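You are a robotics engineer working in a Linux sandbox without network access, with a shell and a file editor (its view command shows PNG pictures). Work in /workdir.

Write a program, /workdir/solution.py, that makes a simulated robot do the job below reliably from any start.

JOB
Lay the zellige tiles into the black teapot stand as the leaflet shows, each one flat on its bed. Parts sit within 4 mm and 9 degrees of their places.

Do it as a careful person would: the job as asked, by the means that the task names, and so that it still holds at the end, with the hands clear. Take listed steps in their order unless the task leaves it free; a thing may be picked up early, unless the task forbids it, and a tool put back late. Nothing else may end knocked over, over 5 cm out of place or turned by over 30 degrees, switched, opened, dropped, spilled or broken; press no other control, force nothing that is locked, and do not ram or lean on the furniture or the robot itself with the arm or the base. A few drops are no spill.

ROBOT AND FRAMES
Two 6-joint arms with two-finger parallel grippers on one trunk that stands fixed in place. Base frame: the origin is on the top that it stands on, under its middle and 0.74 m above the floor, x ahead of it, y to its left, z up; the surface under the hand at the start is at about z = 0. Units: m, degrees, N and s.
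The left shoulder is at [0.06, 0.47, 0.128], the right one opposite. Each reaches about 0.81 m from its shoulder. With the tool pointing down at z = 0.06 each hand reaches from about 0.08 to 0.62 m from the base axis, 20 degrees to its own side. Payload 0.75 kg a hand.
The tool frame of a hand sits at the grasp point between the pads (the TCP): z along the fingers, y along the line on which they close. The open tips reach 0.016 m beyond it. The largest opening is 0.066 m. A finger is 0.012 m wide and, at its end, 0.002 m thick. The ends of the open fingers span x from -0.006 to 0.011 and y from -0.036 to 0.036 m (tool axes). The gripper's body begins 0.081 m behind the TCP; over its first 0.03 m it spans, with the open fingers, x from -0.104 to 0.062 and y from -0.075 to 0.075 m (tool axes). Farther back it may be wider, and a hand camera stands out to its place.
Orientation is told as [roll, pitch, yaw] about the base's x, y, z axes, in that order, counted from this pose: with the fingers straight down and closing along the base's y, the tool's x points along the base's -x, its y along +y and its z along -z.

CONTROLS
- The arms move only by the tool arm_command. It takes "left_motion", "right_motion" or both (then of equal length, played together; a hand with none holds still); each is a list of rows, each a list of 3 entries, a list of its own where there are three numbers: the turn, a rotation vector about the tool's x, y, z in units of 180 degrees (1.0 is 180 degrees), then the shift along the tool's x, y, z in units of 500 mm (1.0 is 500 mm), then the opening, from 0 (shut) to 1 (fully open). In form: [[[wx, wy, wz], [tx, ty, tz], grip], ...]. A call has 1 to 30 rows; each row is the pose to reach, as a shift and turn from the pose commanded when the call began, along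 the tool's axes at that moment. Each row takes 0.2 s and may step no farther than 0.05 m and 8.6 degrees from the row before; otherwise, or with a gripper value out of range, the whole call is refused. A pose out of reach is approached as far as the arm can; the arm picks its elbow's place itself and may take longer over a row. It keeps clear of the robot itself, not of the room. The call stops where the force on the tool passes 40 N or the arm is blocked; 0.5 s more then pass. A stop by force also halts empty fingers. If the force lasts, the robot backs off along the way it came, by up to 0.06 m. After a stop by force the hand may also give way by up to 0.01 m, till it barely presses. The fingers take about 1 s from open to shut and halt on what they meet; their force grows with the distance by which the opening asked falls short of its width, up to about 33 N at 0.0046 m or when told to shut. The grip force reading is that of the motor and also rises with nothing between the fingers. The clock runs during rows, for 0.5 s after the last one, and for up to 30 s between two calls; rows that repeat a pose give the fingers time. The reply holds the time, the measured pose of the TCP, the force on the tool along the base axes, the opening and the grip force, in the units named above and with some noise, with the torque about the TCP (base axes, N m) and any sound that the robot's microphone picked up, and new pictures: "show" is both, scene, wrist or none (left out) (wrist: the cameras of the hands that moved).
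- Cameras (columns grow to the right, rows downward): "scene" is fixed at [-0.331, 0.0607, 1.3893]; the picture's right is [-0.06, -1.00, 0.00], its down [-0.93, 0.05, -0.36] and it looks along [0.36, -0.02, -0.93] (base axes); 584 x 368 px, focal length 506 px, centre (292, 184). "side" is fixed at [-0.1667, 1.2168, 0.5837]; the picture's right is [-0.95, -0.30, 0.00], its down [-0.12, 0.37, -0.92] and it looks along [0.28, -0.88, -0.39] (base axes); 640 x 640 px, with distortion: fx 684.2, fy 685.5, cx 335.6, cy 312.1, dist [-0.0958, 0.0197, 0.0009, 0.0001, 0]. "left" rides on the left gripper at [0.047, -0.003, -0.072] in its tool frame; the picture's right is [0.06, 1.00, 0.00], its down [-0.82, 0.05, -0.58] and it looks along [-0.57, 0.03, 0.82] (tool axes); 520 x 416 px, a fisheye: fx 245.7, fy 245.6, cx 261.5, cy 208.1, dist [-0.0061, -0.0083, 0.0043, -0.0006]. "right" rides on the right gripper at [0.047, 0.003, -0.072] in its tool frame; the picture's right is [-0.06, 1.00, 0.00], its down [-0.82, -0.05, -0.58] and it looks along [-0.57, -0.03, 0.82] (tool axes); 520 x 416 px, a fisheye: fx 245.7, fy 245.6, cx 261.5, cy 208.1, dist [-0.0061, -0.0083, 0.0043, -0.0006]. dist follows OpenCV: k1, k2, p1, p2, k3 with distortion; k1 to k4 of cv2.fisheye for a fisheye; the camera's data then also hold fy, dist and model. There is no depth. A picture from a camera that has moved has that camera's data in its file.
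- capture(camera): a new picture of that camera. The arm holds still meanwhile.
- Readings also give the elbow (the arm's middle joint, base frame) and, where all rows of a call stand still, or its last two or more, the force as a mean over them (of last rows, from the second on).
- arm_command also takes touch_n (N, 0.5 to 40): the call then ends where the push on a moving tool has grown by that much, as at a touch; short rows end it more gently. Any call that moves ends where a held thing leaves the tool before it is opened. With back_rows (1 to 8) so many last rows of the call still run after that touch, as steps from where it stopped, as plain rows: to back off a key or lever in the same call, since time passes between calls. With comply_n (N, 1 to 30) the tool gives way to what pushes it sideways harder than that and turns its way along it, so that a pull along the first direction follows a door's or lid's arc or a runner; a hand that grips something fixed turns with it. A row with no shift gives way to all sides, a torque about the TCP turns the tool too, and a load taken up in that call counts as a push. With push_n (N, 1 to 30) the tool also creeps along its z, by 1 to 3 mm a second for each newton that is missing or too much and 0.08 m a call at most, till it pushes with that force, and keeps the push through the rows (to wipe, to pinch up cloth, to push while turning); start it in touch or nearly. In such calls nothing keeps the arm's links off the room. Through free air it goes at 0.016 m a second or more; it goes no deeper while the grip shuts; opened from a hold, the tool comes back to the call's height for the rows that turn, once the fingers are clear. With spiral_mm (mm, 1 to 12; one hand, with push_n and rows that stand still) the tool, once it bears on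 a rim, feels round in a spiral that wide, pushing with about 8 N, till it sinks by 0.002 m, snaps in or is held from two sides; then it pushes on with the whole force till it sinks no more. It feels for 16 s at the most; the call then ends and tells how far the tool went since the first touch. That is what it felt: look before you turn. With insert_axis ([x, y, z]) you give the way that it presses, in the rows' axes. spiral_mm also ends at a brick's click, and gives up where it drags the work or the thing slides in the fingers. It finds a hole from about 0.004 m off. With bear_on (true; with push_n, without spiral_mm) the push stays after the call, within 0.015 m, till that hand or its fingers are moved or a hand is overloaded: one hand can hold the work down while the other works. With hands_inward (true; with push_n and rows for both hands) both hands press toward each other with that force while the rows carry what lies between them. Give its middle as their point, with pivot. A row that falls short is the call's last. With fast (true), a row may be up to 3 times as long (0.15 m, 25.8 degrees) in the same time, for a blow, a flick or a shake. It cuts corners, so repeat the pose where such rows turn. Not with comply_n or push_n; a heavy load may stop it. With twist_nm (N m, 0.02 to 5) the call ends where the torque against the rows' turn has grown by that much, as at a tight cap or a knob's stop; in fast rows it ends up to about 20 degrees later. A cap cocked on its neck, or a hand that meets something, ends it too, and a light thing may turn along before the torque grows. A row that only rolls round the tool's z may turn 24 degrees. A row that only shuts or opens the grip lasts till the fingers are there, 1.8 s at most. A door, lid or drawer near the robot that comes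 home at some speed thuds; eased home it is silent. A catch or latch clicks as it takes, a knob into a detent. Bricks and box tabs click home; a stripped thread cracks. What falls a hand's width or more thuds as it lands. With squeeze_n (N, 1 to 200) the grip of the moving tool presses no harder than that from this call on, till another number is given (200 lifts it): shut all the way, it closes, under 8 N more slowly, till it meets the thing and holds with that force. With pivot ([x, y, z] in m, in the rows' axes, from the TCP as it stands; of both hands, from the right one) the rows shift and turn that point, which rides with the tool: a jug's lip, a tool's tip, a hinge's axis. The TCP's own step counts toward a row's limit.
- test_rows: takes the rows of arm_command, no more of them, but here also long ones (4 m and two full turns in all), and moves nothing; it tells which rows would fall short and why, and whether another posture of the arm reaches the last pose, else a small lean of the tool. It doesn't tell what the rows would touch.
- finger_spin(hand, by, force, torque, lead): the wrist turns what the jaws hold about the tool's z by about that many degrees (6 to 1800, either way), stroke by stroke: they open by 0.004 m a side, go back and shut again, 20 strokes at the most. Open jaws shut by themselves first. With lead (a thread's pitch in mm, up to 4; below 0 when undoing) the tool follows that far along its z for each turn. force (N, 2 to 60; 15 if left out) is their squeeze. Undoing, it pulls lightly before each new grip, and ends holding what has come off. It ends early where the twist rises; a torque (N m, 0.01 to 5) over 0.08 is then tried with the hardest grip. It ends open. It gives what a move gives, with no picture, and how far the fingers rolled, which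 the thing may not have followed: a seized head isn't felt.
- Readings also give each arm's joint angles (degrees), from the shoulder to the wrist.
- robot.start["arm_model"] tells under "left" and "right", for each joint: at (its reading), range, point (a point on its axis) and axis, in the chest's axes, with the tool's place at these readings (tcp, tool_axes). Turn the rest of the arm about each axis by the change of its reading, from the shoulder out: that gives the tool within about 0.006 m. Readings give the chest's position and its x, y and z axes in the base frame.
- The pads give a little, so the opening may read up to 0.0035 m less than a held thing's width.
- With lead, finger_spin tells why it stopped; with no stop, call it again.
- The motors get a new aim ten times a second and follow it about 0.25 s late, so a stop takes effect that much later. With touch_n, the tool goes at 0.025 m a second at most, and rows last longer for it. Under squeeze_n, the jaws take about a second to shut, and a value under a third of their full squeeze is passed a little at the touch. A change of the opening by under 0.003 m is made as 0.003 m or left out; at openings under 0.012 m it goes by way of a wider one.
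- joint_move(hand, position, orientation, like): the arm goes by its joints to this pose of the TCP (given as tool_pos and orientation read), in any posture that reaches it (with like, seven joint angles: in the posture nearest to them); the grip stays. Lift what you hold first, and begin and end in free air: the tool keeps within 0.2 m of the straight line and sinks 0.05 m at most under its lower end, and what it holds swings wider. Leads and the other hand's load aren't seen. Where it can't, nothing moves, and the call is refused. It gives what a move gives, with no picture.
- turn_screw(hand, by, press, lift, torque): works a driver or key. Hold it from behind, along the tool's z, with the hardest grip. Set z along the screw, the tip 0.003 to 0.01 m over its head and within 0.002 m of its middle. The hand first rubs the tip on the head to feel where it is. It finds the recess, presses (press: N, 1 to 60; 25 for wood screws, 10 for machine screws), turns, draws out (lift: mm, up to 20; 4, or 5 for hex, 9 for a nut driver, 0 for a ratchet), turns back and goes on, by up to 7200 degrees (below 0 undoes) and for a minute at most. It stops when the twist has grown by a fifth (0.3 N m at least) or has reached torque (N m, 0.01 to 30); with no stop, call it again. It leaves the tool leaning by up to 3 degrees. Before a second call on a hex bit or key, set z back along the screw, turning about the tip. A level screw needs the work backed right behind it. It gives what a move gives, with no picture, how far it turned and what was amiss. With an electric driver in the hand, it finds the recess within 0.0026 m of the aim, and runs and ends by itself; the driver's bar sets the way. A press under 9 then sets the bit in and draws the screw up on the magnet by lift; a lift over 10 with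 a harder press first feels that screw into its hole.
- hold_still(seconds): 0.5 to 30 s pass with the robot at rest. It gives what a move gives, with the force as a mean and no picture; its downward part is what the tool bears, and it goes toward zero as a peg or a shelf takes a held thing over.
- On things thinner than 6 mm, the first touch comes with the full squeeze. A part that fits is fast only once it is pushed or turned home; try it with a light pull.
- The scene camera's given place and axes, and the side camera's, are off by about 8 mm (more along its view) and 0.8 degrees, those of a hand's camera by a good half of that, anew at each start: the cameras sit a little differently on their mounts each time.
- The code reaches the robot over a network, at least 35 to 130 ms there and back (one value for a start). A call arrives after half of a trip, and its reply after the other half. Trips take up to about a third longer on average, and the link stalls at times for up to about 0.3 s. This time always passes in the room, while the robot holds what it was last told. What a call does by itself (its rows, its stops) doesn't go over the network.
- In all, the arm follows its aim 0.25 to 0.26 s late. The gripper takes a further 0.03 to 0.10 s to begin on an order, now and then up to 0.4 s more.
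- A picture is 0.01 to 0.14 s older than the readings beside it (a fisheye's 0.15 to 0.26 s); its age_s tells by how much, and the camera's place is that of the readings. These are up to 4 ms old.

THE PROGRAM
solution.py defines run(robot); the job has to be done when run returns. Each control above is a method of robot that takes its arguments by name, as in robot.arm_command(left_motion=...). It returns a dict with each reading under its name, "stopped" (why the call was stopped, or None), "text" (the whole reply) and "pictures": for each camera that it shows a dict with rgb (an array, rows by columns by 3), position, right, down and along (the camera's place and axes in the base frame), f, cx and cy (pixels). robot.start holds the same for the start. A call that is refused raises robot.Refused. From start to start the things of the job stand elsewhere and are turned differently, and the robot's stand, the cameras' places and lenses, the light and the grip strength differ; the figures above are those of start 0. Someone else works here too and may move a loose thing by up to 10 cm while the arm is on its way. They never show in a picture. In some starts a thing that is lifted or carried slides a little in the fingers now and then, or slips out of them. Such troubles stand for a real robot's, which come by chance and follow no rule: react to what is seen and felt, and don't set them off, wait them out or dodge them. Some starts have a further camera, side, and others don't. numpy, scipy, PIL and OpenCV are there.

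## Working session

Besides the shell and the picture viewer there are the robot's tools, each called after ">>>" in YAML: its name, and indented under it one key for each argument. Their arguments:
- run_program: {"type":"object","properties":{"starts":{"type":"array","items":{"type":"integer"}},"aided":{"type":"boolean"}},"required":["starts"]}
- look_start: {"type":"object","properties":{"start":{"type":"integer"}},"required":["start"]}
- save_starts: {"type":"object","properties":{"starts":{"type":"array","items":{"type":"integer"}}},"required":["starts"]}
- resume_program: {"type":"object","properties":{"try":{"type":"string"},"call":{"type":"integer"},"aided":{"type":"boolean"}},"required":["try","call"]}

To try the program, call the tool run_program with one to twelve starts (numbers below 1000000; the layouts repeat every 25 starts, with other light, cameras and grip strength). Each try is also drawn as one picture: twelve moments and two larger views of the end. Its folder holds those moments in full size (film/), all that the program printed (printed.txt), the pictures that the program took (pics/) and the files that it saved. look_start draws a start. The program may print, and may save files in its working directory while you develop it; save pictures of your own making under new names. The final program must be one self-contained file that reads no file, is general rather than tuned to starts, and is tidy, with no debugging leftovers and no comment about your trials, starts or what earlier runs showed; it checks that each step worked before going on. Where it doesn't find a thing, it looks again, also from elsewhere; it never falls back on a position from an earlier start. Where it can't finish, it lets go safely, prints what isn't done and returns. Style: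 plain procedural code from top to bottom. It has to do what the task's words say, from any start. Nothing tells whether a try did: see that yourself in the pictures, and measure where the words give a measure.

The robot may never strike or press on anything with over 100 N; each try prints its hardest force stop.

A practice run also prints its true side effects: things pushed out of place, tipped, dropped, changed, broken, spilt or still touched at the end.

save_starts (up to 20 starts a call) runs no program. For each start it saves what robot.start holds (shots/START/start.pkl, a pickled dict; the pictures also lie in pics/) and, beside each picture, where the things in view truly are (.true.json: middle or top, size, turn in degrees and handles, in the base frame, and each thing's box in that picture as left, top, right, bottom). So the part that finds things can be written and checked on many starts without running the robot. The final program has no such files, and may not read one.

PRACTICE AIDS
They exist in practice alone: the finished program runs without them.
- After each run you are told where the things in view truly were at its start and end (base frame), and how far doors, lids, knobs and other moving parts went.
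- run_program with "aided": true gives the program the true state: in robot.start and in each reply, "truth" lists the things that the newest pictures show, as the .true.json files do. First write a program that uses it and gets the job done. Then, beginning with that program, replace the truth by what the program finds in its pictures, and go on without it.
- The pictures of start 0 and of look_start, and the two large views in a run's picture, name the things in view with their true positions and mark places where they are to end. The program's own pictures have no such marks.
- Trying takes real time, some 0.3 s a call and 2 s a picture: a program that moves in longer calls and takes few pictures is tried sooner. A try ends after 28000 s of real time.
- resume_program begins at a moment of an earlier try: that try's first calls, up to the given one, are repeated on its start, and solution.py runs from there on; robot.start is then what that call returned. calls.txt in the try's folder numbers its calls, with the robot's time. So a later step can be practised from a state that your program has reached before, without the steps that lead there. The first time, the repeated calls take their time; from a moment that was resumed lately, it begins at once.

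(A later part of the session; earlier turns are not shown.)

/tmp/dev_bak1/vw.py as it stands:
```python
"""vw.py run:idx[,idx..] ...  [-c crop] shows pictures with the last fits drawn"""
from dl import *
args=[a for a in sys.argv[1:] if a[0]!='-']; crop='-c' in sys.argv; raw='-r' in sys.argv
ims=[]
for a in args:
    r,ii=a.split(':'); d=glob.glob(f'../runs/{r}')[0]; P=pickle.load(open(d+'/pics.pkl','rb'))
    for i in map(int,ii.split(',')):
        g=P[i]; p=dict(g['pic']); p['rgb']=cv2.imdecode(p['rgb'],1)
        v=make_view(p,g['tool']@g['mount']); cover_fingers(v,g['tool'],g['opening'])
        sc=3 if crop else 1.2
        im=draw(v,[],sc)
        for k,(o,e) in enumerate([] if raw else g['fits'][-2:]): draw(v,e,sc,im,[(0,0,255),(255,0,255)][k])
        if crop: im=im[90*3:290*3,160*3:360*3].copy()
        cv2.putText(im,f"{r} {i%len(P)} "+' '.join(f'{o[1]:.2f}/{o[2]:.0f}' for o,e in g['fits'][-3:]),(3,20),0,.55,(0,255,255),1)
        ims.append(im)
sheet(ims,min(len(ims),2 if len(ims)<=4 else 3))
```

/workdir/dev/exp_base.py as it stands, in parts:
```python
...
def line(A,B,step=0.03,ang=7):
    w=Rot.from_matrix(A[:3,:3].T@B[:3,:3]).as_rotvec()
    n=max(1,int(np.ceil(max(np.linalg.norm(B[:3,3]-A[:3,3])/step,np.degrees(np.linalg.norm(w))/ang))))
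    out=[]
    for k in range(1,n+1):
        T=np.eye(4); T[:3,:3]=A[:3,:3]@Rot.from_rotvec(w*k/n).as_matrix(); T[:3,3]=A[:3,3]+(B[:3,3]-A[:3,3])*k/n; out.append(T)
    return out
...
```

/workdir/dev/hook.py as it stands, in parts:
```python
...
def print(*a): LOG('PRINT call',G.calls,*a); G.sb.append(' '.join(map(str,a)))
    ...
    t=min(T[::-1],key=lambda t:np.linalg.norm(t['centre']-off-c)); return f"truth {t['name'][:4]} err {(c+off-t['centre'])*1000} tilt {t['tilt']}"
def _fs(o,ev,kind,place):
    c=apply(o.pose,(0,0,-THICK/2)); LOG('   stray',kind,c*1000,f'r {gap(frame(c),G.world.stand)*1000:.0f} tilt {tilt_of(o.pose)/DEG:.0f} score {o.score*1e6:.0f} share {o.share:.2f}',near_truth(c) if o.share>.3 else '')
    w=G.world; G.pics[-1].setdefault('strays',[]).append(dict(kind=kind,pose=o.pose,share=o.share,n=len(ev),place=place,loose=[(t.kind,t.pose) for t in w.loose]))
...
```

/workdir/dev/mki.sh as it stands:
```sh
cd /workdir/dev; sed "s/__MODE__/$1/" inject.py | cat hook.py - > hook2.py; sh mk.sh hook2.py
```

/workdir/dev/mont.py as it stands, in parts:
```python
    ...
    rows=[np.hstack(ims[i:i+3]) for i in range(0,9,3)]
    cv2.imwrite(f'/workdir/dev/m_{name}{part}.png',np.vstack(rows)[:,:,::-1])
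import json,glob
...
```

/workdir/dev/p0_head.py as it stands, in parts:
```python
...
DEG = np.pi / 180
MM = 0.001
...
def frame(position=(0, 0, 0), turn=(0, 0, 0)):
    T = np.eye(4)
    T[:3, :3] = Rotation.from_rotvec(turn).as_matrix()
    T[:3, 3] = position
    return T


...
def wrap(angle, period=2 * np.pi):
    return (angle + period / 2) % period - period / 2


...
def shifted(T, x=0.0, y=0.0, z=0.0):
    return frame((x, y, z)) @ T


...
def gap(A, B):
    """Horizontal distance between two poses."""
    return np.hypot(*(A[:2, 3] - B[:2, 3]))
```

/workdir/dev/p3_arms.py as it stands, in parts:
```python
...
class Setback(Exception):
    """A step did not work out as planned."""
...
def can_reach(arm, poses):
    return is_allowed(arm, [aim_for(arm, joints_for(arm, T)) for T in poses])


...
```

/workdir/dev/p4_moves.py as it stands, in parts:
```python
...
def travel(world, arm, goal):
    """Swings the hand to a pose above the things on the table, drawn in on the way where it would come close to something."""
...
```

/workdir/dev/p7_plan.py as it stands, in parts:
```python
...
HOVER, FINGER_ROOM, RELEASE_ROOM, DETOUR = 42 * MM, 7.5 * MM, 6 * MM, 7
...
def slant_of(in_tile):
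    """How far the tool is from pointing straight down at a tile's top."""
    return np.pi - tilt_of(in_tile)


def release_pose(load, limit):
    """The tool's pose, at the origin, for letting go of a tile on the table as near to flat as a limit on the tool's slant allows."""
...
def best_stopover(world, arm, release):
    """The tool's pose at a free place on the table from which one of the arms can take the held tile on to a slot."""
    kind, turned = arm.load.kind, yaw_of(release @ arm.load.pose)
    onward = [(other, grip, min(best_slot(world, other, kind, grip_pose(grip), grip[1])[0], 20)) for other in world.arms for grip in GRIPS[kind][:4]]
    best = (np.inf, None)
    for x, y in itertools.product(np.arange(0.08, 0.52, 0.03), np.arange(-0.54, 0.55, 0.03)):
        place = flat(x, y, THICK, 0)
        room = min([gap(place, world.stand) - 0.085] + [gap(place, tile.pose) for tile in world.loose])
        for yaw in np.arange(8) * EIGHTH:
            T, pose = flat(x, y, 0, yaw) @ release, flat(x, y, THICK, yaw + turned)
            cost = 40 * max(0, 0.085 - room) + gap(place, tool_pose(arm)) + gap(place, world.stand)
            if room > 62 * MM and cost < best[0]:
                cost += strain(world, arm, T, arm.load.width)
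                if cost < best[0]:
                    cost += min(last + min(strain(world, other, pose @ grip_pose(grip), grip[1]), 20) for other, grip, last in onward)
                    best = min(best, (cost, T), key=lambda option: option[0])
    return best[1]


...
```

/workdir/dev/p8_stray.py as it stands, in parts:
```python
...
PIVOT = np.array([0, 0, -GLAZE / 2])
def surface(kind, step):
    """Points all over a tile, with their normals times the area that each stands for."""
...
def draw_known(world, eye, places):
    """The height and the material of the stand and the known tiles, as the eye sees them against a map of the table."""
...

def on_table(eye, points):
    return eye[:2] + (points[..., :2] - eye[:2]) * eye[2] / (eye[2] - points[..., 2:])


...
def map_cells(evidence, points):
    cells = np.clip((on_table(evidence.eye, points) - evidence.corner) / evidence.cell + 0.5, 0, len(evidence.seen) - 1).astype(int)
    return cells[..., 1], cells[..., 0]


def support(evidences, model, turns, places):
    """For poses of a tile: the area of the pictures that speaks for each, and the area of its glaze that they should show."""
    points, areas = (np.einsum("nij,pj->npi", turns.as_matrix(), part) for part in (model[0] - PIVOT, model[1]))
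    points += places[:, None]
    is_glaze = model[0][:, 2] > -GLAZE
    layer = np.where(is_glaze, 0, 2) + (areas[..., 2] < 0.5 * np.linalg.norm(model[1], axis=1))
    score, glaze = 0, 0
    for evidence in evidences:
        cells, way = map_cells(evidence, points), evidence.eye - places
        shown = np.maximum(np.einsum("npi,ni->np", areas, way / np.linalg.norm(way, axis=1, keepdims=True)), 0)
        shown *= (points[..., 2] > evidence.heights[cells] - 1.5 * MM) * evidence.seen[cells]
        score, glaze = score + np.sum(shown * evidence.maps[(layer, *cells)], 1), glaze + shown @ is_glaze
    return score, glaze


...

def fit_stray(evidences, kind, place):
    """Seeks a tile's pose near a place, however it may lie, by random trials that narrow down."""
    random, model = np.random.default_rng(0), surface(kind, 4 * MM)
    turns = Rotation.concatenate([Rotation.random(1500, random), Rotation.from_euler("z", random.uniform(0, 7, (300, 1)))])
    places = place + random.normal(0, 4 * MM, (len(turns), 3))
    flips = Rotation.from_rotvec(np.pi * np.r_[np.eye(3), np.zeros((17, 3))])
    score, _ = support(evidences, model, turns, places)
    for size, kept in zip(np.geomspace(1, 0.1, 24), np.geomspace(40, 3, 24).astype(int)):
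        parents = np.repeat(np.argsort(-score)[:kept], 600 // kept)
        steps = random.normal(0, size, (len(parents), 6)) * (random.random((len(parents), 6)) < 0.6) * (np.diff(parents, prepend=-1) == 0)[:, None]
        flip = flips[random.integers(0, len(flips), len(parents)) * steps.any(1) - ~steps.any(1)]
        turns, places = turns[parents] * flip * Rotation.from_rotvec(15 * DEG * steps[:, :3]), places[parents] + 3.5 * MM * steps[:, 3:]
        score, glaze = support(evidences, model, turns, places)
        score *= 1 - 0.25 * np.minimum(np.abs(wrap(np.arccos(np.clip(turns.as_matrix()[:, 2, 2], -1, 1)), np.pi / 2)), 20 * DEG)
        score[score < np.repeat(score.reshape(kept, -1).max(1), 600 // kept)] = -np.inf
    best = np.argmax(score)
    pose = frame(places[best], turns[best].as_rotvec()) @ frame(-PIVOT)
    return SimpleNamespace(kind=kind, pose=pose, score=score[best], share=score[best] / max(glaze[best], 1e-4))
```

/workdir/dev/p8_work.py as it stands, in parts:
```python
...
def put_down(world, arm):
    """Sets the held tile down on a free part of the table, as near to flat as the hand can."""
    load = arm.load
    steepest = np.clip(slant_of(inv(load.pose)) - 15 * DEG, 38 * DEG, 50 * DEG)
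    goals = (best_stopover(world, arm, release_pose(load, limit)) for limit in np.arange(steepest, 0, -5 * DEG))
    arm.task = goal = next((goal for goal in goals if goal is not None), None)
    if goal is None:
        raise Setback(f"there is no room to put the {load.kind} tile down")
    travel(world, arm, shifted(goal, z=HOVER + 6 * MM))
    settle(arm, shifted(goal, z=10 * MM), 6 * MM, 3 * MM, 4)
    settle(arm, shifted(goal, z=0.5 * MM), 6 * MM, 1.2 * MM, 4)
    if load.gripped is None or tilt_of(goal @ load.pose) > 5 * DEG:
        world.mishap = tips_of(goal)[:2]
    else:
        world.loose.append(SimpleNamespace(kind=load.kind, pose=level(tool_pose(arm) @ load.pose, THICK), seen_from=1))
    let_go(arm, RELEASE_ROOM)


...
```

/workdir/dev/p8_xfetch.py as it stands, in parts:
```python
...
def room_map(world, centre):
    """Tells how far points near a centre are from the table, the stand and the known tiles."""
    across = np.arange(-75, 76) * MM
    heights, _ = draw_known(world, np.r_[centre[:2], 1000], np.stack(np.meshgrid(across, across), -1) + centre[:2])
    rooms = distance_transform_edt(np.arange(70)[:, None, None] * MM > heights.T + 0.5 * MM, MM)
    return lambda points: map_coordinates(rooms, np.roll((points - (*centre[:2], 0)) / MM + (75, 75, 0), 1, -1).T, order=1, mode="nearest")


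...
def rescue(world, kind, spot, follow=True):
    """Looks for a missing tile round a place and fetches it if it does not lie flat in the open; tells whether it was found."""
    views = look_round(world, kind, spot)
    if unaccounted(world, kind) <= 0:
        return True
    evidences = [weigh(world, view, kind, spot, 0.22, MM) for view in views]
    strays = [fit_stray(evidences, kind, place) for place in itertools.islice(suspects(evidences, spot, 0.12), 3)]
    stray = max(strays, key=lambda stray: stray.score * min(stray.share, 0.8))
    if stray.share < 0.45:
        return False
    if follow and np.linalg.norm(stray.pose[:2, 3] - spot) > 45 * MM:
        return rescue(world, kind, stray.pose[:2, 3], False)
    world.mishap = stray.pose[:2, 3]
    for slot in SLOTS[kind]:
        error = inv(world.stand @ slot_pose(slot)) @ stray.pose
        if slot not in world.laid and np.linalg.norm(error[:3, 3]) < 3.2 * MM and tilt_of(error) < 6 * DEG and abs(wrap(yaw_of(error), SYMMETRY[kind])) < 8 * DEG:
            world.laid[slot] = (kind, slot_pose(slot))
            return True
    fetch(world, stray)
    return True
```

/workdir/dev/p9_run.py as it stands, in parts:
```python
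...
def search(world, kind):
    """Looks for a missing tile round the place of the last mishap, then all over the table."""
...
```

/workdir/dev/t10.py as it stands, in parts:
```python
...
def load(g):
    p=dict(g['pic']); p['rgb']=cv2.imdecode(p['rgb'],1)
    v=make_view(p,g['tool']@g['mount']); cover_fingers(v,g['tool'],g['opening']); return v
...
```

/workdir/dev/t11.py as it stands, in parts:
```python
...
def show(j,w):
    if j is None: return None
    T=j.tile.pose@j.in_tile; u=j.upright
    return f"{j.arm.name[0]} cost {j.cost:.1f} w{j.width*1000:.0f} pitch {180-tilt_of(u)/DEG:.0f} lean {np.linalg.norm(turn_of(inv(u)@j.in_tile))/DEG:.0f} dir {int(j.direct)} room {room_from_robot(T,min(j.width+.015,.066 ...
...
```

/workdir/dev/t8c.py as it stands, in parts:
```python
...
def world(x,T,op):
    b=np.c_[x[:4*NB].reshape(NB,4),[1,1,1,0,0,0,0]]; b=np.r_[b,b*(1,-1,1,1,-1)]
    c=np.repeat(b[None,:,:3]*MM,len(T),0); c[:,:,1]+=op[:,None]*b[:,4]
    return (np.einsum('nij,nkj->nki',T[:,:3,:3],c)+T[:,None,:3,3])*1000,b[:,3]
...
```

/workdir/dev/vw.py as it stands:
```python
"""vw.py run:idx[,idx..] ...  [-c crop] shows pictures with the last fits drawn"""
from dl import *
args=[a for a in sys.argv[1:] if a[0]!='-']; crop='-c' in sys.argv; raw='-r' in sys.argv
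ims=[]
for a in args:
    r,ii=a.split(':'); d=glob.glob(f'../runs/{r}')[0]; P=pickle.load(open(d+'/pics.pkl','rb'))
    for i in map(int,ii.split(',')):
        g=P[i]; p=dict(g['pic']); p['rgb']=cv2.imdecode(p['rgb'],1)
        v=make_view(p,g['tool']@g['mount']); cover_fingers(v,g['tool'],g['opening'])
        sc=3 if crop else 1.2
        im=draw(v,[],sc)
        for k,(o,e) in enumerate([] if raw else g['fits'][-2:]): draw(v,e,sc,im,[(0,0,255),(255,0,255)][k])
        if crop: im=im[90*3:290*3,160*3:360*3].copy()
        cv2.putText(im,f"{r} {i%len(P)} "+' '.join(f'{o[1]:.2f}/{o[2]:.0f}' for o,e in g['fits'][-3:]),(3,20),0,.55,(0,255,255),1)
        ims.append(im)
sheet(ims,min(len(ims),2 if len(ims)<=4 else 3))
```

```bash
cd /workdir/dev; python3 - <<'EOF'
def sub(f,a,b):
    f='/workdir/dev/'+f; s=open(f).read(); assert a in s,(f,a); open(f,'w').write(s.replace(a,b,1))
sub('p8_stray.py','''def on_table(eye''','''def relief(world, centre):
    """The height of the stand and the known tiles round a place, at 1 mm a cell."""
    across = np.arange(-90, 91) * MM
    eye, places = np.r_[centre[:2], 1000], np.stack(np.meshgrid(across, across), -1) + centre[:2]
    return SimpleNamespace(eye=eye, corner=places[0, 0], cell=MM, heights=draw_known(world, eye, places)[0])


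def on_table(eye''')
sub('p8_stray.py','len(evidence.seen) - 1','len(evidence.heights) - 1')
sub('p8_stray.py','''def support(evidences, model, turns, places):
    """For poses of a tile: the area of the pictures that speaks for each, and the area of its glaze that they should show."""''',
'''def support(evidences, ground, model, turns, places):
    """For poses of a tile: the area of the pictures that speaks for each, and which share of its glaze they show."""''')
sub('p8_stray.py','''    score, glaze = 0, 0
''','''    gains, in_view = 0, 0
''')
sub('p8_stray.py','''        score, glaze = score + np.sum(shown * evidence.maps[(layer, *cells)], 1), glaze + shown @ is_glaze
    return score, glaze
''','''        gains, in_view = gains + shown * evidence.maps[(layer, *cells)], in_view + shown
    buried = (points[..., 2] < ground.heights[map_cells(ground, points)] - 2.5 * MM) @ np.linalg.norm(model[1], axis=1)
    off_a_face = np.abs(wrap(np.arccos(np.clip(turns.as_matrix()[:, 2, 2], -1, 1)), np.pi / 2))
    return gains.sum(1) * (1 - 0.25 * np.minimum(off_a_face, 20 * DEG)) - 3 * buried, gains @ is_glaze / (in_view @ is_glaze + 1e-4)
''')
s=open('p8_stray.py').read(); a=s.index('def fit_stray')
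s=s[:a]+'''def fit_stray(world, evidences, kind, place):
    """Seeks a tile's pose near a place, however it may lie, by random trials that narrow down."""
    random, model, ground = np.random.default_rng(0), surface(kind, 4 * MM), relief(world, place)
    ground.heights = cv2.erode(ground.heights, np.ones((5, 5)))
    turns = Rotation.concatenate([Rotation.random(1500, random), Rotation.from_rotvec(random.uniform(0, (0, 0, 2 * np.pi), (300, 3)))])
    places = place + random.normal(0, 4 * MM, (len(turns), 3))
    flips = Rotation.from_rotvec(np.pi * np.eye(20, 3))
    scores, shares = support(evidences, ground, model, turns, places)
    leaders = np.argsort(-scores)
    for size, kept in zip(np.geomspace(1, 0.1, 24), np.geomspace(40, 3, 24).astype(int)):
        brood = 600 // kept
        parents, varied = np.repeat(leaders[:kept], brood), np.arange(kept * brood) % brood > 0
        steps = random.normal(0, size, (len(parents), 6)) * (random.random((len(parents), 6)) < 0.6) * varied[:, None]
        flip = flips[np.where(varied, random.integers(0, len(flips), len(parents)), -1)]
        turns, places = turns[parents] * flip * Rotation.from_rotvec(15 * DEG * steps[:, :3]), places[parents] + 3.5 * MM * steps[:, 3:]
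        scores, shares = support(evidences, ground, model, turns, places)
        leaders = np.arange(kept) * brood + scores.reshape(kept, brood).argmax(1)
        leaders = leaders[np.argsort(-scores[leaders])]
    best = leaders[0]
    return SimpleNamespace(kind=kind, pose=frame(places[best], turns[best].as_rotvec()) @ frame(-PIVOT), score=scores[best], share=shares[best])
'''
open('p8_stray.py','w').write(s)
sub('p8_xfetch.py','''    across = np.arange(-75, 76) * MM
    heights, _ = draw_known(world, np.r_[centre[:2], 1000], np.stack(np.meshgrid(across, across), -1) + centre[:2])
    rooms = distance_transform_edt(np.arange(70)[:, None, None] * MM > heights.T + 0.5 * MM, MM)
    return lambda points: map_coordinates(rooms, np.roll((points - (*centre[:2], 0)) / MM + (75, 75, 0), 1, -1).T, order=1, mode="nearest")''',
'''    ground = relief(world, centre)
    rooms = distance_transform_edt(np.arange(60) * MM > ground.heights.T[..., None] + 0.5 * MM, MM)
    return lambda points: map_coordinates(rooms, (points - (*ground.corner, 0)).T / MM, order=1, mode="nearest")''')
sub('p8_xfetch.py','fit_stray(evidences, kind, place)','fit_stray(world, evidences, kind, place)')
sub('p8_xfetch.py','''    stray = max(strays, key=lambda stray: stray.score * min(stray.share, 0.8))
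    if stray.share < 0.45:''','''    stray = max(strays, key=lambda stray: max(stray.score, 0) * stray.share)
    if stray.share < 0.3 or stray.score < 3e-4:''')
sub('hook.py','def _fs(o,ev,kind,place)','def _fs(o,w,ev,kind,place)')
sub('t20.py','fit_stray(ev','fit_stray(w,ev'); sub('t22.py','fit_stray(ev','fit_stray(w,ev')
sub('p7_plan.py','''+ gap(place, world.stand)
''','''+ gap(place, world.stand) + 15 * slant_of(release) * abs(x - 0.32)
''')
sub('p8_work.py','''    goals = (best_stopover(world, arm, release_pose(load, limit)) for limit in np.arange(steepest, 0, -5 * DEG))
    arm.task = goal = next((goal for goal in goals if goal is not None), None)
    if goal is None:
        raise Setback(f"there is no room to put the {load.kind} tile down")
    travel(world, arm, shifted(goal, z=HOVER + 6 * MM))
''','''    for limit in np.repeat(np.arange(steepest, 0, -5 * DEG), 2):
        arm.task = goal = best_stopover(world, arm, release_pose(load, limit))
        if goal is not None:
            travel(world, arm, shifted(goal, z=HOVER + 6 * MM))
            if can_reach(arm, [shifted(goal, z=20 * MM), shifted(goal, z=-3 * MM)]):
                break
            world.failed.append((arm, goal))
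    else:
        raise Setback(f"there is no room to put the {load.kind} tile down")
''')
EOF
python3 t20.py drops.pkl | awk '{$1=$1};1' | cut -d' ' -f1,2,4,9- | sed 's/ t [0-9].*//' | paste - - ; sh mki.sh mix
```

```text
0 white 0 0 tilt 1 err [-1.86 -0.66 0.16] score 1996 share 0.87	1 white 7 180 tilt 176 err [-0.4 0.44 1.33] score 501 share -0.04
2 white 0 0 tilt 1 err [-0.14 -0.11 0.01] score 2056 share 0.90	3 white 0 0 tilt 2 err [-0.5 -0.78 -0.38] score 2021 share 0.87
4 blue 0 None tilt 2 err None score 3245 share 0.92	5 white 0 0 tilt 1 err [0.93 0.37 0.99] score 2020 share 0.87
6 white 1 20 tilt 17 err [ 1.35 0.21 -0.92] score 1633 share 0.71	7 white 0 52 tilt 52 err [0.75 1.48 0.2 ] score 1414 share 0.50
8 white 0 0 tilt 5 err [-1.07 0.31 2.56] score 2000 share 0.86	9 white 7 180 tilt 15 err [ 41.42 -139.13 37.17] score 1795 share 0.75
10 white 0 0 tilt 7 err [-4.21 -2.87 -0.77] score 2051 share 0.95	11 white 0 0 tilt 2 err [-2.3 1.07 -0.38] score 2158 share 0.89
12 white 0 0 tilt 0 err [-0.36 -1.02 -1.25] score 1769 share 0.84	13 star 0 0 tilt 0 err [-0.32 -0. 1.04] score 7842 share 0.97
14 white 0 0 tilt 0 err [ 0.19 -0.12 0.13] score 2038 share 0.88	15 white 0 0 tilt 7 err [-1.48 0.07 -0.66] score 1918 share 0.84
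16 green 0 None tilt 0 err None score 3118 share 0.80	17 blue 0 0 tilt 0 err [-0.92 -1.48 1.54] score 3792 share 0.97
18 blue 0 90 tilt 90 err [ 0.36 0.36 -2.17] score 1455 share 0.82	19 white 0 90 tilt 83 err [-1.57 1.88 -0.21] score 1438 share 0.82
20 white 0 0 tilt 4 err [0.38 0.12 1.92] score 2042 share 0.85	21 white 0 0 tilt 1 err [ 1.21 1.96 -0.37] score 2355 share 0.94
22 white 7 180 tilt 159 err [-132.95 103.15 0.7 ] score 128 share 0.20	23 white 0 90 tilt 89 err [ 0.27 1.3 -1.71] score 1251 share 0.72
24 white 0 0 tilt 1 err [0.33 1.14 1.31] score 2038 share 0.87	25 white 0 0 tilt 2 err [-1.4 0.66 0.34] score 1977 share 0.90
26 white 1 90 tilt 85 err [-2.09 0.83 -0.3 ] score 1835 share 0.89	27 white 3 180 tilt 174 err [-1.92 1.71 0.14] score 578 share 0.07
28 white 1 90 tilt 90 err [ 0.45 -1.82 0.21] score 2920 share 0.83	29 white 0 0 tilt 1 err [1.74 0.85 0.5 ] score 2016 share 0.85
30 white 0 0 tilt 3 err [-1.21 2.56 -0.72] score 2064 share 0.89	31 green 0 0 tilt 1 err [-0.6 0.94 1.45] score 3352 share 0.97
32 white 0 0 tilt 5 err [-0.95 -0.79 -0.04] score 1983 share 0.84	33 white 0 0 tilt 3 err [-0.37 -0.2 -0.44] score 1833 share 0.84
34 green 0 90 tilt 89 err [-0.75 1.47 0.78] score 1413 share 0.79	35 white 1 47 tilt 44 err [ 0.61 -0.27 -1.63] score 1641 share 0.71
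36 white 0 0 tilt 1 err [-1.44 1.14 -0.6 ] score 2030 share 0.86	
```

>>> run_program:
  starts: [30,33,38,43,56,59]
  aided: true

```text
start 30: the program ran to its end; ended at 2038 s after 1349 calls; force stops 0; side effects: none; picture: runs/025_start30/film.png
truly, at the start (base frame, m): teapot stand middle [0.257, 0.133, 0.013], turned -86.0 degrees; star tile middle [0.047, -0.268, 0.008], turned 65.0 degrees; petal tile middle [0.358, 0.598, 0.008], turned 150.0 degrees; diamond tile middle [0.403, -0.022, 0.008], turned 164.0 degrees; diamond tile middle [0.414, 0.196, 0.008], turned 89.0 degrees; petal tile middle [0.061, 0.132, 0.008], turned 64.0 degrees; diamond tile middle [0.369, -0.178, 0.008], turned 62.0 degrees; diamond tile middle [0.432, -0.279, 0.008], turned -172.0 degrees; diamond tile middle [0.162, 0.287, 0.008], turned -23.0 degrees; petal tile middle [0.176, -0.304, 0.008], turned 150.0 degrees; diamond tile middle [0.416, 0.117, 0.008], turned 2.0 degrees; petal tile middle [0.486, 0.519, 0.008], turned -44.0 degrees; diamond tile middle [0.445, -0.152, 0.008], turned -16.0 degrees; diamond tile middle [0.243, -0.163, 0.008], turned -130.0 degrees; petal tile middle [0.175, -0.048, 0.008], turned -87.0 degrees; petal tile middle [0.287, -0.082, 0.008], turned -85.0 degrees
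truly, at the end (base frame, m): teapot stand middle [0.257, 0.133, 0.013], turned -86.0 degrees; star tile middle [0.257, 0.133, 0.025], turned 49.0 degrees; petal tile middle [0.235, 0.176, 0.025], turned 116.0 degrees; diamond tile middle [0.197, 0.129, 0.025], turned -177.0 degrees; diamond tile middle [0.301, 0.093, 0.025], turned 140.0 degrees; petal tile middle [0.301, 0.118, 0.025], turned -19.0 degrees; diamond tile middle [0.218, 0.087, 0.025], turned 48.0 degrees; diamond tile middle [0.261, 0.076, 0.025], turned -85.0 degrees; diamond tile middle [0.214, 0.173, 0.025], turned -41.0 degrees; petal tile middle [0.244, 0.089, 0.025], turned -107.0 degrees; diamond tile middle [0.315, 0.137, 0.025], turned 3.0 degrees; petal tile middle [0.279, 0.09, 0.025], turned -64.0 degrees; diamond tile middle [0.296, 0.178, 0.025], turned 48.0 degrees; diamond tile middle [0.254, 0.19, 0.025], turned -87.0 degrees; petal tile middle [0.273, 0.177, 0.025], turned 71.0 degrees; petal tile middle [0.299, 0.153, 0.025], turned 26.0 degrees
laid 17 cpu 158 setbacks 10

start 33: the program ran to its end; ended at 3165 s after 1831 calls; force stops 0; side effects: none; picture: runs/025_start33/film.png
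truly, at the start (base frame, m): teapot stand middle [0.285, -0.1, 0.013], turned -90.0 degrees; star tile middle [0.232, -0.443, 0.008], turned 175.0 degrees; petal tile middle [0.062, 0.247, 0.008], turned 136.0 degrees; diamond tile middle [0.34, 0.104, 0.008], turned 173.0 degrees; diamond tile middle [0.262, -0.278, 0.008], turned 58.0 degrees; petal tile middle [0.225, 0.084, 0.008], turned 174.0 degrees; diamond tile middle [0.195, -0.332, 0.008], turned -97.0 degrees; diamond tile middle [0.476, -0.484, 0.008], turned -172.0 degrees; diamond tile middle [0.475, 0.162, 0.008], turned -101.0 degrees; petal tile middle [0.191, -0.565, 0.008], turned -114.0 degrees; diamond tile middle [0.284, 0.165, 0.008], turned -76.0 degrees; petal tile middle [0.189, 0.149, 0.008], turned -168.0 degrees; diamond tile middle [0.245, -0.349, 0.008], turned 98.0 degrees; diamond tile middle [0.041, -0.321, 0.008], turned -82.0 degrees; petal tile middle [0.442, -0.268, 0.008], turned -152.0 degrees; petal tile middle [0.435, -0.326, 0.008], turned -172.0 degrees
truly, at the end (base frame, m): teapot stand middle [0.285, -0.1, 0.013], turned -90.0 degrees; star tile middle [0.285, -0.1, 0.025], turned -91.0 degrees; petal tile middle [0.266, -0.057, 0.025], turned 111.0 degrees; diamond tile middle [0.34, 0.104, 0.008], turned 173.0 degrees; diamond tile middle [0.262, -0.278, 0.008], turned 58.0 degrees; petal tile middle [0.303, -0.056, 0.025], turned 68.0 degrees; diamond tile middle [0.195, -0.332, 0.008], turned -97.0 degrees; diamond tile middle [0.476, -0.484, 0.008], turned -172.0 degrees; diamond tile middle [0.475, 0.162, 0.008], turned -101.0 degrees; petal tile middle [0.328, -0.119, 0.025], turned -23.0 degrees; diamond tile middle [0.284, 0.165, 0.008], turned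 -76.0 degrees; petal tile middle [0.301, -0.144, 0.025], turned -68.0 degrees; diamond tile middle [0.245, -0.349, 0.008], turned 98.0 degrees; diamond tile middle [0.041, -0.321, 0.008], turned -82.0 degrees; petal tile middle [0.267, -0.144, 0.025], turned -113.0 degrees; petal tile middle [0.329, -0.082, 0.025], turned 22.0 degrees
laid 8 cpu 453 setbacks 16

start 38: the program ran to its end; ended at 2061 s after 1320 calls; force stops 0; side effects: none; picture: runs/025_start38/film.png
truly, at the start (base frame, m): teapot stand middle [0.333, -0.002, 0.013], turned -73.0 degrees; star tile middle [0.142, 0.1, 0.008], turned 68.0 degrees; petal tile middle [0.247, 0.256, 0.008], turned -106.0 degrees; diamond tile middle [0.152, 0.306, 0.008], turned 28.0 degrees; diamond tile middle [0.324, 0.256, 0.008], turned 13.0 degrees; petal tile middle [0.076, 0.18, 0.008], turned -164.0 degrees; diamond tile middle [0.358, -0.35, 0.008], turned -107.0 degrees; diamond tile middle [0.079, -0.345, 0.008], turned 152.0 degrees; diamond tile middle [0.466, 0.225, 0.008], turned 27.0 degrees; petal tile middle [0.13, -0.003, 0.008], turned 107.0 degrees; diamond tile middle [0.184, 0.212, 0.008], turned 165.0 degrees; petal tile middle [0.548, 0.407, 0.008], turned 126.0 degrees; diamond tile middle [0.319, -0.184, 0.008], turned -174.0 degrees; diamond tile middle [0.194, -0.322, 0.008], turned -115.0 degrees; petal tile middle [0.3, -0.322, 0.008], turned -28.0 degrees; petal tile middle [0.226, -0.198, 0.008], turned -79.0 degrees
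truly, at the end (base frame, m): teapot stand middle [0.333, -0.002, 0.013], turned -73.0 degrees; star tile middle [0.334, -0.001, 0.025], turned 153.0 degrees; petal tile middle [0.304, 0.034, 0.025], turned 129.0 degrees; diamond tile middle [0.388, 0.016, 0.025], turned 17.0 degrees; diamond tile middle [0.282, 0.025, 0.025], turned -28.0 degrees; petal tile middle [0.286, 0.001, 0.025], turned 174.0 degrees; diamond tile middle [0.307, -0.052, 0.025], turned -118.0 degrees; diamond tile middle [0.351, -0.061, 0.025], turned 108.0 degrees; diamond tile middle [0.361, 0.049, 0.025], turned 60.0 degrees; petal tile middle [0.339, 0.046, 0.025], turned 84.0 degrees; diamond tile middle [0.317, 0.053, 0.025], turned 105.0 degrees; petal tile middle [0.369, 0.028, 0.025], turned 39.0 degrees; diamond tile middle [0.278, -0.019, 0.025], turned -163.0 degrees; diamond tile middle [0.385, -0.03, 0.025], turned 152.0 degrees; petal tile middle [0.328, -0.05, 0.025], turned -96.0 degrees; petal tile middle [0.298, -0.032, 0.025], turned -141.0 degrees
laid 17 cpu 145 setbacks 11

start 43: the program ran to its end; ended at 2052 s after 1369 calls; force stops 0; side effects: none; picture: runs/025_start43/film.png
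truly, at the start (base frame, m): teapot stand middle [0.268, 0.041, 0.013], turned 89.0 degrees; star tile middle [0.553, -0.219, 0.008], turned 76.0 degrees; petal tile middle [0.117, 0.348, 0.008], turned 144.0 degrees; diamond tile middle [0.515, 0.481, 0.008], turned 158.0 degrees; diamond tile middle [0.373, 0.425, 0.008], turned 40.0 degrees; petal tile middle [0.386, 0.252, 0.008], turned 28.0 degrees; diamond tile middle [0.466, -0.24, 0.008], turned 151.0 degrees; diamond tile middle [0.432, 0.022, 0.008], turned -151.0 degrees; diamond tile middle [0.28, 0.321, 0.008], turned -127.0 degrees; petal tile middle [0.237, -0.212, 0.008], turned -137.0 degrees; diamond tile middle [0.233, 0.462, 0.008], turned 106.0 degrees; petal tile middle [0.218, 0.279, 0.008], turned -6.0 degrees; diamond tile middle [0.436, -0.455, 0.008], turned 96.0 degrees; diamond tile middle [0.267, -0.362, 0.008], turned 106.0 degrees; petal tile middle [0.365, -0.177, 0.008], turned 134.0 degrees; petal tile middle [0.301, -0.183, 0.008], turned 39.0 degrees
truly, at the end (base frame, m): teapot stand middle [0.268, 0.041, 0.013], turned 89.0 degrees; star tile middle [0.265, 0.043, 0.025], turned 135.0 degrees; petal tile middle [0.223, 0.024, 0.025], turned -158.0 degrees; diamond tile middle [0.268, 0.099, 0.025], turned 89.0 degrees; diamond tile middle [0.228, 0.082, 0.025], turned 135.0 degrees; petal tile middle [0.308, 0.02, 0.025], turned -17.0 degrees; diamond tile middle [0.209, 0.041, 0.025], turned -180.0 degrees; diamond tile middle [0.314, 0.04, 0.025], turned -174.0 degrees; diamond tile middle [0.308, -0.002, 0.025], turned 141.0 degrees; petal tile middle [0.249, -0.002, 0.025], turned -112.0 degrees; diamond tile middle [0.308, 0.083, 0.025], turned 42.0 degrees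; petal tile middle [0.283, -0.003, 0.025], turned -64.0 degrees; diamond tile middle [0.225, -0.001, 0.025], turned -135.0 degrees; diamond tile middle [0.266, -0.018, 0.025], turned 91.0 degrees; petal tile middle [0.285, 0.085, 0.025], turned 66.0 degrees; petal tile middle [0.31, 0.061, 0.025], turned 19.0 degrees
laid 15 cpu 194 setbacks 18

start 56: the program ran to its end; ended at 4721 s after 2735 calls; force stops 0; side effects: none; picture: runs/025_start56/film.png
truly, at the start (base frame, m): teapot stand middle [0.29, -0.104, 0.013], turned -91.0 degrees; star tile middle [0.094, -0.18, 0.008], turned 38.0 degrees; petal tile middle [0.287, 0.292, 0.008], turned 104.0 degrees; diamond tile middle [0.116, 0.142, 0.008], turned 78.0 degrees; diamond tile middle [0.466, 0.291, 0.008], turned 115.0 degrees; petal tile middle [0.279, 0.095, 0.008], turned -85.0 degrees; diamond tile middle [0.262, -0.467, 0.008], turned -32.0 degrees; diamond tile middle [0.169, -0.265, 0.008], turned 139.0 degrees; diamond tile middle [0.445, -0.111, 0.008], turned 15.0 degrees; petal tile middle [0.441, -0.48, 0.008], turned -98.0 degrees; diamond tile middle [0.401, 0.187, 0.008], turned 172.0 degrees; petal tile middle [0.104, 0.327, 0.008], turned 108.0 degrees; diamond tile middle [0.354, -0.288, 0.008], turned 148.0 degrees; diamond tile middle [0.103, -0.313, 0.008], turned 94.0 degrees; petal tile middle [0.22, -0.585, 0.008], turned -58.0 degrees; petal tile middle [0.258, -0.32, 0.008], turned 127.0 degrees
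truly, at the end (base frame, m): teapot stand middle [0.29, -0.104, 0.013], turned -91.0 degrees; star tile middle [0.29, -0.104, 0.025], turned 45.0 degrees; petal tile middle [0.272, -0.059, 0.025], turned 112.0 degrees; diamond tile middle [0.328, -0.108, 0.041], turned 138.0 degrees; diamond tile middle [0.23, -0.104, 0.025], turned 0.0 degrees; petal tile middle [0.333, -0.123, 0.025], turned -23.0 degrees; diamond tile middle [0.248, -0.146, 0.025], turned -137.0 degrees; diamond tile middle [0.289, -0.045, 0.025], turned 90.0 degrees; diamond tile middle [0.373, 0.074, 0.01], turned 180.0 degrees; petal tile middle [0.271, -0.147, 0.025], turned -113.0 degrees; diamond tile middle [0.249, -0.063, 0.025], turned 135.0 degrees; petal tile middle [0.307, -0.149, 0.025], turned -68.0 degrees; diamond tile middle [0.331, -0.064, 0.025], turned -136.0 degrees; diamond tile middle [0.349, -0.105, 0.025], turned -2.0 degrees; petal tile middle [0.308, -0.061, 0.025], turned 67.0 degrees; petal tile middle [0.335, -0.086, 0.025], turned 22.0 degrees
laid 14 cpu 628 setbacks 23

start 59: the program ran to its end; ended at 2547 s after 1703 calls; force stops 0; side effects: none; picture: runs/025_start59/film.png
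truly, at the start (base frame, m): teapot stand middle [0.285, 0.1, 0.013], turned -90.0 degrees; star tile middle [0.144, -0.149, 0.008], turned 141.0 degrees; petal tile middle [0.377, 0.601, 0.008], turned -104.0 degrees; diamond tile middle [0.127, 0.161, 0.008], turned -41.0 degrees; diamond tile middle [0.308, 0.248, 0.008], turned -131.0 degrees; petal tile middle [0.387, 0.27, 0.008], turned -140.0 degrees; diamond tile middle [0.332, -0.364, 0.008], turned 164.0 degrees; diamond tile middle [0.464, 0.183, 0.008], turned -16.0 degrees; diamond tile middle [0.131, 0.303, 0.008], turned -56.0 degrees; petal tile middle [0.244, -0.087, 0.008], turned -118.0 degrees; diamond tile middle [0.565, 0.45, 0.008], turned -98.0 degrees; petal tile middle [0.416, 0.347, 0.008], turned -167.0 degrees; diamond tile middle [0.35, -0.045, 0.008], turned -9.0 degrees; diamond tile middle [0.26, -0.269, 0.008], turned 86.0 degrees; petal tile middle [0.087, -0.243, 0.008], turned 138.0 degrees; petal tile middle [0.333, -0.287, 0.008], turned -147.0 degrees
truly, at the end (base frame, m): teapot stand middle [0.285, 0.1, 0.013], turned -90.0 degrees; star tile middle [0.283, 0.097, 0.025], turned 180.0 degrees; petal tile middle [0.264, 0.141, 0.025], turned 112.0 degrees; diamond tile middle [0.327, 0.057, 0.025], turned -44.0 degrees; diamond tile middle [0.242, 0.14, 0.025], turned 132.0 degrees; petal tile middle [0.24, 0.116, 0.025], turned 151.0 degrees; diamond tile middle [0.31, -0.14, 0.01], turned 68.0 degrees; diamond tile middle [0.371, 0.245, 0.008], turned 136.0 degrees; diamond tile middle [0.288, 0.155, 0.025], turned -90.0 degrees; petal tile middle [0.266, 0.054, 0.025], turned -112.0 degrees; diamond tile middle [0.565, 0.45, 0.008], turned -98.0 degrees; petal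 tile middle [0.304, 0.054, 0.025], turned -67.0 degrees; diamond tile middle [0.35, -0.045, 0.008], turned -9.0 degrees; diamond tile middle [0.285, 0.039, 0.025], turned 91.0 degrees; petal tile middle [0.305, 0.142, 0.025], turned 67.0 degrees; petal tile middle [0.239, 0.081, 0.025], turned -158.0 degrees
laid 11 cpu 223 setbacks 16
```

```bash
cd /workdir; cat > dev/ev.py <<'EOF'
import glob,re,sys
for d in sorted(sum((glob.glob('/workdir/runs/'+p) for p in sys.argv[1:]),[])):
    print('==',d[14:]); best=None; pic=0; line=''
    def flush():
        global best,line
        if best: line+=' | '+best[1]; best=None
    for l in open(d+'/log.txt').read().split('\n'):
        m=re.match(r'  pic (\d+)',l)
        if m: flush(); pic=int(m.group(1))
        m=re.match(r'   stray \w+ \[(.*?)\] r (\d+) tilt (\d+) score (-?\d+) share (\S+) ?(.*)',l)
        if m:
            v=max(int(m.group(4)),0)*float(m.group(5)); t=re.search(r'err \[(.*?)\] tilt (\d+)',m.group(6))
            s=f'p{pic} r{m.group(2)} t{m.group(3)} {m.group(4)}/{m.group(5)}'+(f' (T{t.group(2)} e{max(abs(float(x)) for x in t.group(1).split()):.0f})' if t else '')
            if best is None or v>best[0]: best=(v,s)
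            continue
        if l.startswith('INJECT'): flush(); print(line); line=l.replace('INJECT ','INJ ')
        elif l.startswith('FETCH'): flush(); line+=' F['+re.sub(r'(left|right) cost |open \d+ | at .*','',l[6:])+']'
        elif l.startswith(' put_down') and 'F[' in line[-50:]: line+=' o'+l.split()[-1]
        elif l.startswith('PRINT') and 'injected' not in l: flush(); line+='\n    !c'+re.sub(r'stopped in row.*left the tool.*','SLIP',l[11:])[:75]
        elif 'Traceback' in l: line+=' TRACEBACK'
    flush(); print(line)
EOF
python3 dev/ev.py '025_start30' '025_start38' '025_start43' '025_start59'
```

```text
== 025_start30

    !c90 the star tile is not where it was
INJ star r 115 | p37 r89 t0 9120/0.97 (T0 e1) | p43 r89 t0 10153/0.84 (T0 e1) F[0.0 w 50 tool 0 slant 0] o50.5
INJ blue r 57 | p63 r49 t11 3783/0.95 (T16 e2) | p69 r48 t10 4590/0.95 (T16 e2) F[1.7 w 22 tool 2 slant 9] o21.2
INJ green r 89 | p114 r79 t2 4169/0.86 (T0 e1) | p120 r79 t1 4802/0.91 (T0 e2) F[0.6 w 22 tool 1 slant 0] o21.2
INJ green r 59 | p140 r88 t0 3823/0.97 (T0 e1) | p146 r88 t1 5308/0.97 (T0 e1) F[0.5 w 22 tool 1 slant 1] o21.2
    !c699 the stand is not where it was
INJ white r 99 | p187 r96 t90 3013/0.84 (T90 e2) | p193 r96 t90 3740/0.85 (T90 e2) F[9.8 w 52 tool 43 slant 54] o49.9
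INJ white r 80 | p219 r92 t8 2571/0.82 (T0 e1) | p225 r92 t2 3229/0.88 (T0 e1) F[0.1 w 20 tool 1 slant 2] o18.6
INJ white r 96
    !c1124 the white tile is not where it was | p253 r100 t1 3149/0.87 (T0 e1) F[0.0 w 20 tool 0 slant 1] o18.6 o18.6
== 025_start38

    !c76 the fingers did not close on the star tile
INJ star r 100 | p33 r127 t28 3173/0.51 (T32 e0) | p39 r127 t29 8269/0.86 (T32 e1) F[1.0 w 50 tool 10 slant 22] o52.2
INJ blue r 59 | p66 r59 t25 3633/0.95 (T29 e1) | p72 r59 t25 4510/0.94 (T29 e1) F[3.3 w 22 tool 17 slant 17] o21.1
INJ blue r 54 | p99 r55 t19 3838/0.85 (T23 e0) F[1.4 w 22 tool 8 slant 18] o21.1
INJ green r 55 | p125 r48 t89 4103/0.76 (T90 e1) F[32.4 w 16 tool 18 slant 90] o15.0 | p133 r268 t85 2622/0.81 (T90 e1) F[9.5 w 44 tool 30 slant 55] o43.3
INJ green r 111 | p153 r178 t87 2583/0.88 (T90 e2) | p159 r178 t84 2573/0.85 (T90 e1) F[8.0 w 44 tool 30 slant 54] o43.3
    !c948 the stand is not where it was
INJ white r 73 | p211 r38 t2 1837/0.64 (T0 e2) | p217 r38 t7 2417/0.68 (T0 e2) F[1.1 w 20 tool 6 slant 4] o18.8
    !c1075 the stand is not where it was
INJ white r 121
    !c1255 the right arm has no clear way
== 025_start43

INJ blue r 54 | p54 r46 t90 4169/0.81 (T90 e1) | p60 r46 t90 4630/0.91 (T90 e1) F[10.3 w 44 tool 36 slant 54] o43.4 o20.8
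INJ green r 48 | p90 r52 t15 4615/0.97 (T0 e38) F[1.5 w 22 tool 1 slant 15] o21.1
INJ white r 62 | p128 r99 t3 1940/0.86 (T0 e1) | p134 r99 t3 3071/0.86 (T0 e1) F[0.2 w 20 tool 3 slant 1] o18.3
INJ white r 60 | p190 r58 t12 2147/0.64 (T34 e1) F[13.5 w 14 tool 12 slant 19]
    !c923 the fingers did not close on the white tile | p200 r58 t12 2152/0.67 (T36 e2) F[12.7 w 14 tool 0 slant 4]
    !c968 the fingers did not close on the white tile | p210 r50 t3 1684/0.63 (T0 e4) F[None]
    !c999 the white tile lies where the fingers cannot take it | p219 r51 t1 1435/0.50 (T0 e5) F[None]
    !c1031 the white tile lies where the fingers cannot take it | p228 r51 t0 1573/0.54 (T0 e5) F[None]
    !c1063 the white tile lies where the fingers cannot take it | p237 r50 t1 1700/0.59 (T0 e4) F[None]
    !c1095 the white tile lies where the fingers cannot take it | p246 r46 t2 2829/0.65 (T0 e1) F[None]
    !c1127 the green tile lies where the fingers cannot take it | p255 r46 t0 2781/0.67 (T0 e1) F[None]
    !c1159 the green tile lies where the fingers cannot take it | p264 r46 t1 2680/0.66 (T0 e1) F[None]
    !c1191 the green tile lies where the fingers cannot take it | p273 r46 t1 2693/0.65 (T0 e1) F[None]
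    !c1223 the green tile lies where the fingers cannot take it | p282 r46 t0 2744/0.67 (T0 e1) F[None]
    !c1255 the green tile lies where the fingers cannot take it | p291 r46 t1 2718/0.66 (T0 e1) F[None]
    !c1287 the green tile lies where the fingers cannot take it | p300 r46 t1 2759/0.65 (T0 e1) F[None]
    !c1319 the green tile lies where the fingers cannot take it | p309 r45 t0 2756/0.66 (T0 e0) F[None]
    !c1351 the green tile lies where the fingers cannot take it
== 025_start59

INJ star r 102 | p30 r113 t59 5644/0.94 (T60 e2) | p36 r113 t58 7236/0.97 (T60 e2) F[1.6 w 50 tool 36 slant 22] o52.4
INJ blue r 48 | p56 r80 t3 3966/0.97 (T0 e0) | p62 r80 t0 3538/0.72 (T0 e1) F[0.6 w 22 tool 0 slant 0] o21.0
    !c275 the blue tile is not where it was
INJ green r 84 | p123 r88 t1 4005/0.75 (T0 e2) F[0.6 w 22 tool 1 slant 0] o21.0
INJ white r 107 | p155 r138 t87 2809/0.89 (T90 e2) | p161 r138 t83 2825/0.82 (T90 e2) F[17.0 w 16 tool 14 slant 90] o14.9 | p169 r244 t81 3113/0.93 (T90 e4) F[16.2 w 52 tool 24 slant 56]
    !c834 the fingers did not close on the white tile | p176 r232 t82 3089/0.94 (T90 e4) F[16.6 w 16 tool 8 slant 90] o14.9
    !c894 the white tile is not where it was
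    !c913 the white tile is not where it was
INJ white r 67 | p209 r65 t60 1044/0.38 (T45 e3) F[34.0 w 16 tool 15 slant 90]
    !c1016 the fingers did not close on the white tile | p219 r45 t3 3465/0.75 (T0 e1) F[6.3 w 22 tool 6 slant 3]
    !c1064 the left hand does not get to its place | p229 r46 t2 4457/0.90 (T0 e1) | p235 r46 t1 3972/0.83 (T0 e1) F[5.8 w 22 tool 6 slant 6] o21.1
INJ green r 44 | p249 r80 t0 3829/0.95 (T0 e1) | p255 r80 t1 4245/0.79 (T0 e1) F[0.6 w 22 tool 0 slant 1] o21.1
    !c1336 the white tile does not go down into its slot | p284 r45 t1 2976/0.67 (T0 e0) F[8.1 w 22 tool 24 slant 24]
    !c1393 the fingers did not close on the green tile | p294 r47 t2 3531/0.75 (T0 e24) | p300 r45 t2 4600/0.95 (T0 e1) F[6.3 w 22 tool 24 slant 22] o20.9
    !c1491 the stand is not where it was | p317 r47 t3 3491/0.75 (T0 e47) F[7.2 w 22 tool 12 slant 14] o21.0
INJ white r 66 | p343 r100 t0 2367/0.87 (T0 e1) | p349 r100 t0 2969/0.85 (T0 e1) F[0.1 w 20 tool 0 slant 0] o18.5
```

```bash
cd /workdir; python3 dev/ev.py '025_start33' '025_start56' | cut -c1-330; cd dev; python3 vw.py -r 025_start43:185,187,200,210 025_start59:204,209 >/dev/null
```

```text
== 025_start33

INJ green r 101
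    !c380 the right arm has no clear way
    !c436 the green tile is not where it was | p93 r101 t1 4565/0.82 (T0 e56) F[0.6 w 22 tool 0 slant 1] o21.1
INJ green r 107 | p107 r171 t175 1044/0.15 | p127 r961 t89 1496/0.70 (T0 e670) | p133 r1099 t60 1734/0.57 (T0 e790) F[None]
    !c630 the green tile lies where the fingers cannot take it | p139 r1099 t119 760/0.03 | p159 r963 t102 1353/0.46 (T0 e670) | p165 r1103 t61 1128/0.36 (T0 e794) F[None]
    !c736 the green tile lies where the fingers cannot take it | p171 r1089 t120 779/-0.00 | p191 r962 t120 1261/0.22 | p197 r951 t120 1188/0.11 | p203 r932 t83 1794/0.74 (T0 e643) | p209 r1084 t60 1350/0.39 (T0 e775) F[None]
    !c877 the green tile lies where the fingers cannot take it | p215 r1095 t119 1078/0.11 | p235 r952 t115 1260/0.45 (T0 e661) | p241 r1096 t61 1317/0.43 (T0 e787) F[None]
    !c982 the green tile lies where the fingers cannot take it | p247 r1097 t120 837/0.13 | p267 r951 t119 1150/0.22 | p273 r951 t120 1214/0.09 | p279 r832 t122 1274/0.06
    !c1105 a green tile cannot be found | p299 r950 t108 1297/0.48 (T0 e659) | p305 r1103 t61 1308/0.46 (T0 e793) F[None]
    !c1192 the green tile lies where the fingers cannot take it | p311 r1092 t120 857/-0.05 | p331 r946 t120 1350/0.48 (T0 e656) | p337 r1101 t61 1686/0.55 (T0 e791) F[None]
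    !c1297 the green tile lies where the fingers cannot take it | p343 r1090 t120 884/0.04 | p363 r944 t86 1433/0.56 (T0 e657) | p369 r1091 t60 1255/0.43 (T0 e782) F[None]
    !c1403 the green tile lies where the fingers cannot take it | p375 r1094 t120 915/0.15 | p395 r955 t102 1206/0.40 (T0 e664) | p401 r1095 t61 1338/0.45 (T0 e787) F[None]
    !c1508 the green tile lies where the fingers cannot take it | p407 r1097 t120 810/0.13 | p427 r947 t120 1263/0.32 (T0 e658) | p433 r1103 t60 1588/0.56 (T0 e793) F[None]
    !c1613 the green tile lies where the fingers cannot take it | p439 r1092 t120 838/0.06 | p459 r944 t89 1420/0.55 (T0 e657) | p465 r1088 t60 1401/0.48 (T0 e780) F[None]
    !c1719 the green tile lies where the fingers cannot take it | p471 r1090 t120 894/0.09 | p491 r964 t90 1376/0.52 (T0 e674) | p497 r1093 t61 1366/0.44 (T0 e784) F[None]
    !c1824 the green tile lies where the fingers cannot take it
== 025_start56

    !c93 the star tile is not where it was
INJ green r 119
INJ white r 66 | p102 r88 t2 2257/0.82 (T0 e1) | p108 r88 t3 2897/0.85 (T0 e1) F[0.1 w 20 tool 1 slant 3] o18.5
INJ white r 123 | p131 r197 t84 2268/0.91 (T90 e2)
INJ white r 113
INJ white r 121 | p170 r119 t89 2299/0.73 (T90 e2) F[30.1 w 52 tool 15 slant 77]
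    !c826 the fingers did not close on the white tile | p180 r123 t87 2439/0.80 (T90 e2) F[24.1 w 52 tool 25 slant 63]
    !c873 the fingers did not close on the white tile | p190 r127 t87 2336/0.85 (T90 e2) F[26.6 w 16 tool 18 slant 90] o14.8 | p198 r162 t90 1782/0.71 (T90 e3) F[13.4 w 20 tool 39 slant 54] o18.7
INJ white r 64 | p218 r47 t10 580/0.17 | p238 r47 t20 630/0.19 | p244 r47 t2 773/0.21 | p250 r949 t119 1334/0.19
    !c1149 a green tile cannot be found | p270 r46 t4 617/0.18 | p276 r47 t3 723/0.20 | p282 r956 t120 1324/0.16
    !c1258 a green tile cannot be found | p302 r48 t2 666/0.17 | p308 r47 t4 746/0.21 | p314 r943 t120 1261/0.12
    !c1367 a green tile cannot be found | p334 r46 t5 651/0.18 | p340 r47 t5 719/0.19 | p346 r929 t92 1002/0.56 (T90 e735) | p352 r984 t120 -367/-0.20
    !c1494 a green tile cannot be found | p372 r48 t3 603/0.16 | p378 r47 t2 739/0.20 | p384 r943 t117 1330/0.19
    !c1603 a green tile cannot be found | p404 r47 t10 607/0.17 | p410 r47 t2 745/0.20 | p416 r924 t90 1017/0.56 (T90 e730) | p422 r975 t94 -503/-0.13
    !c1730 a green tile cannot be found | p442 r48 t3 591/0.16 | p448 r47 t5 694/0.20 | p454 r927 t94 1004/0.55 (T90 e733) | p460 r989 t120 -483/-0.11
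    !c1857 a green tile cannot be found | p480 r47 t4 625/0.17 | p486 r47 t7 581/0.18 | p492 r923 t97 1044/0.54 (T90 e730) | p498 r975 t111 -457/-0.11
    !c1984 a green tile cannot be found | p518 r48 t4 614/0.16 | p524 r47 t3 705/0.19 | p530 r918 t104 979/0.57 (T90 e724) | p536 r977 t120 -287/-0.02
    !c2111 a green tile cannot be found | p556 r46 t7 599/0.17 | p562 r47 t0 705/0.19 | p568 r923 t98 1004/0.51 (T90 e729) | p574 r1075 t91 278/0.26
    !c2238 a green tile cannot be found | p594 r47 t19 595/0.18 | p600 r47 t5 752/0.21 | p606 r923 t91 970/0.58 (T90 e729) | p612 r983 t119 -421/-0.07
    !c2365 a green tile cannot be found | p632 r46 t8 642/0.17 | p638 r47 t4 715/0.20 | p644 r923 t94 1012/0.56 (T90 e729) | p650 r976 t111 -493/-0.11
    !c2492 a green tile cannot be found | p670 r47 t1 617/0.17 | p676 r47 t2 647/0.18 | p682 r919 t96 1034/0.53 (T90 e725) | p688 r975 t120 -266/-0.28
    !c2619 a green tile cannot be found | p708 r47 t9 605/0.17 | p714 r47 t3 707/0.20 | p720 r950 t120 1249/0.09
    !c2728 a green tile cannot be found
```

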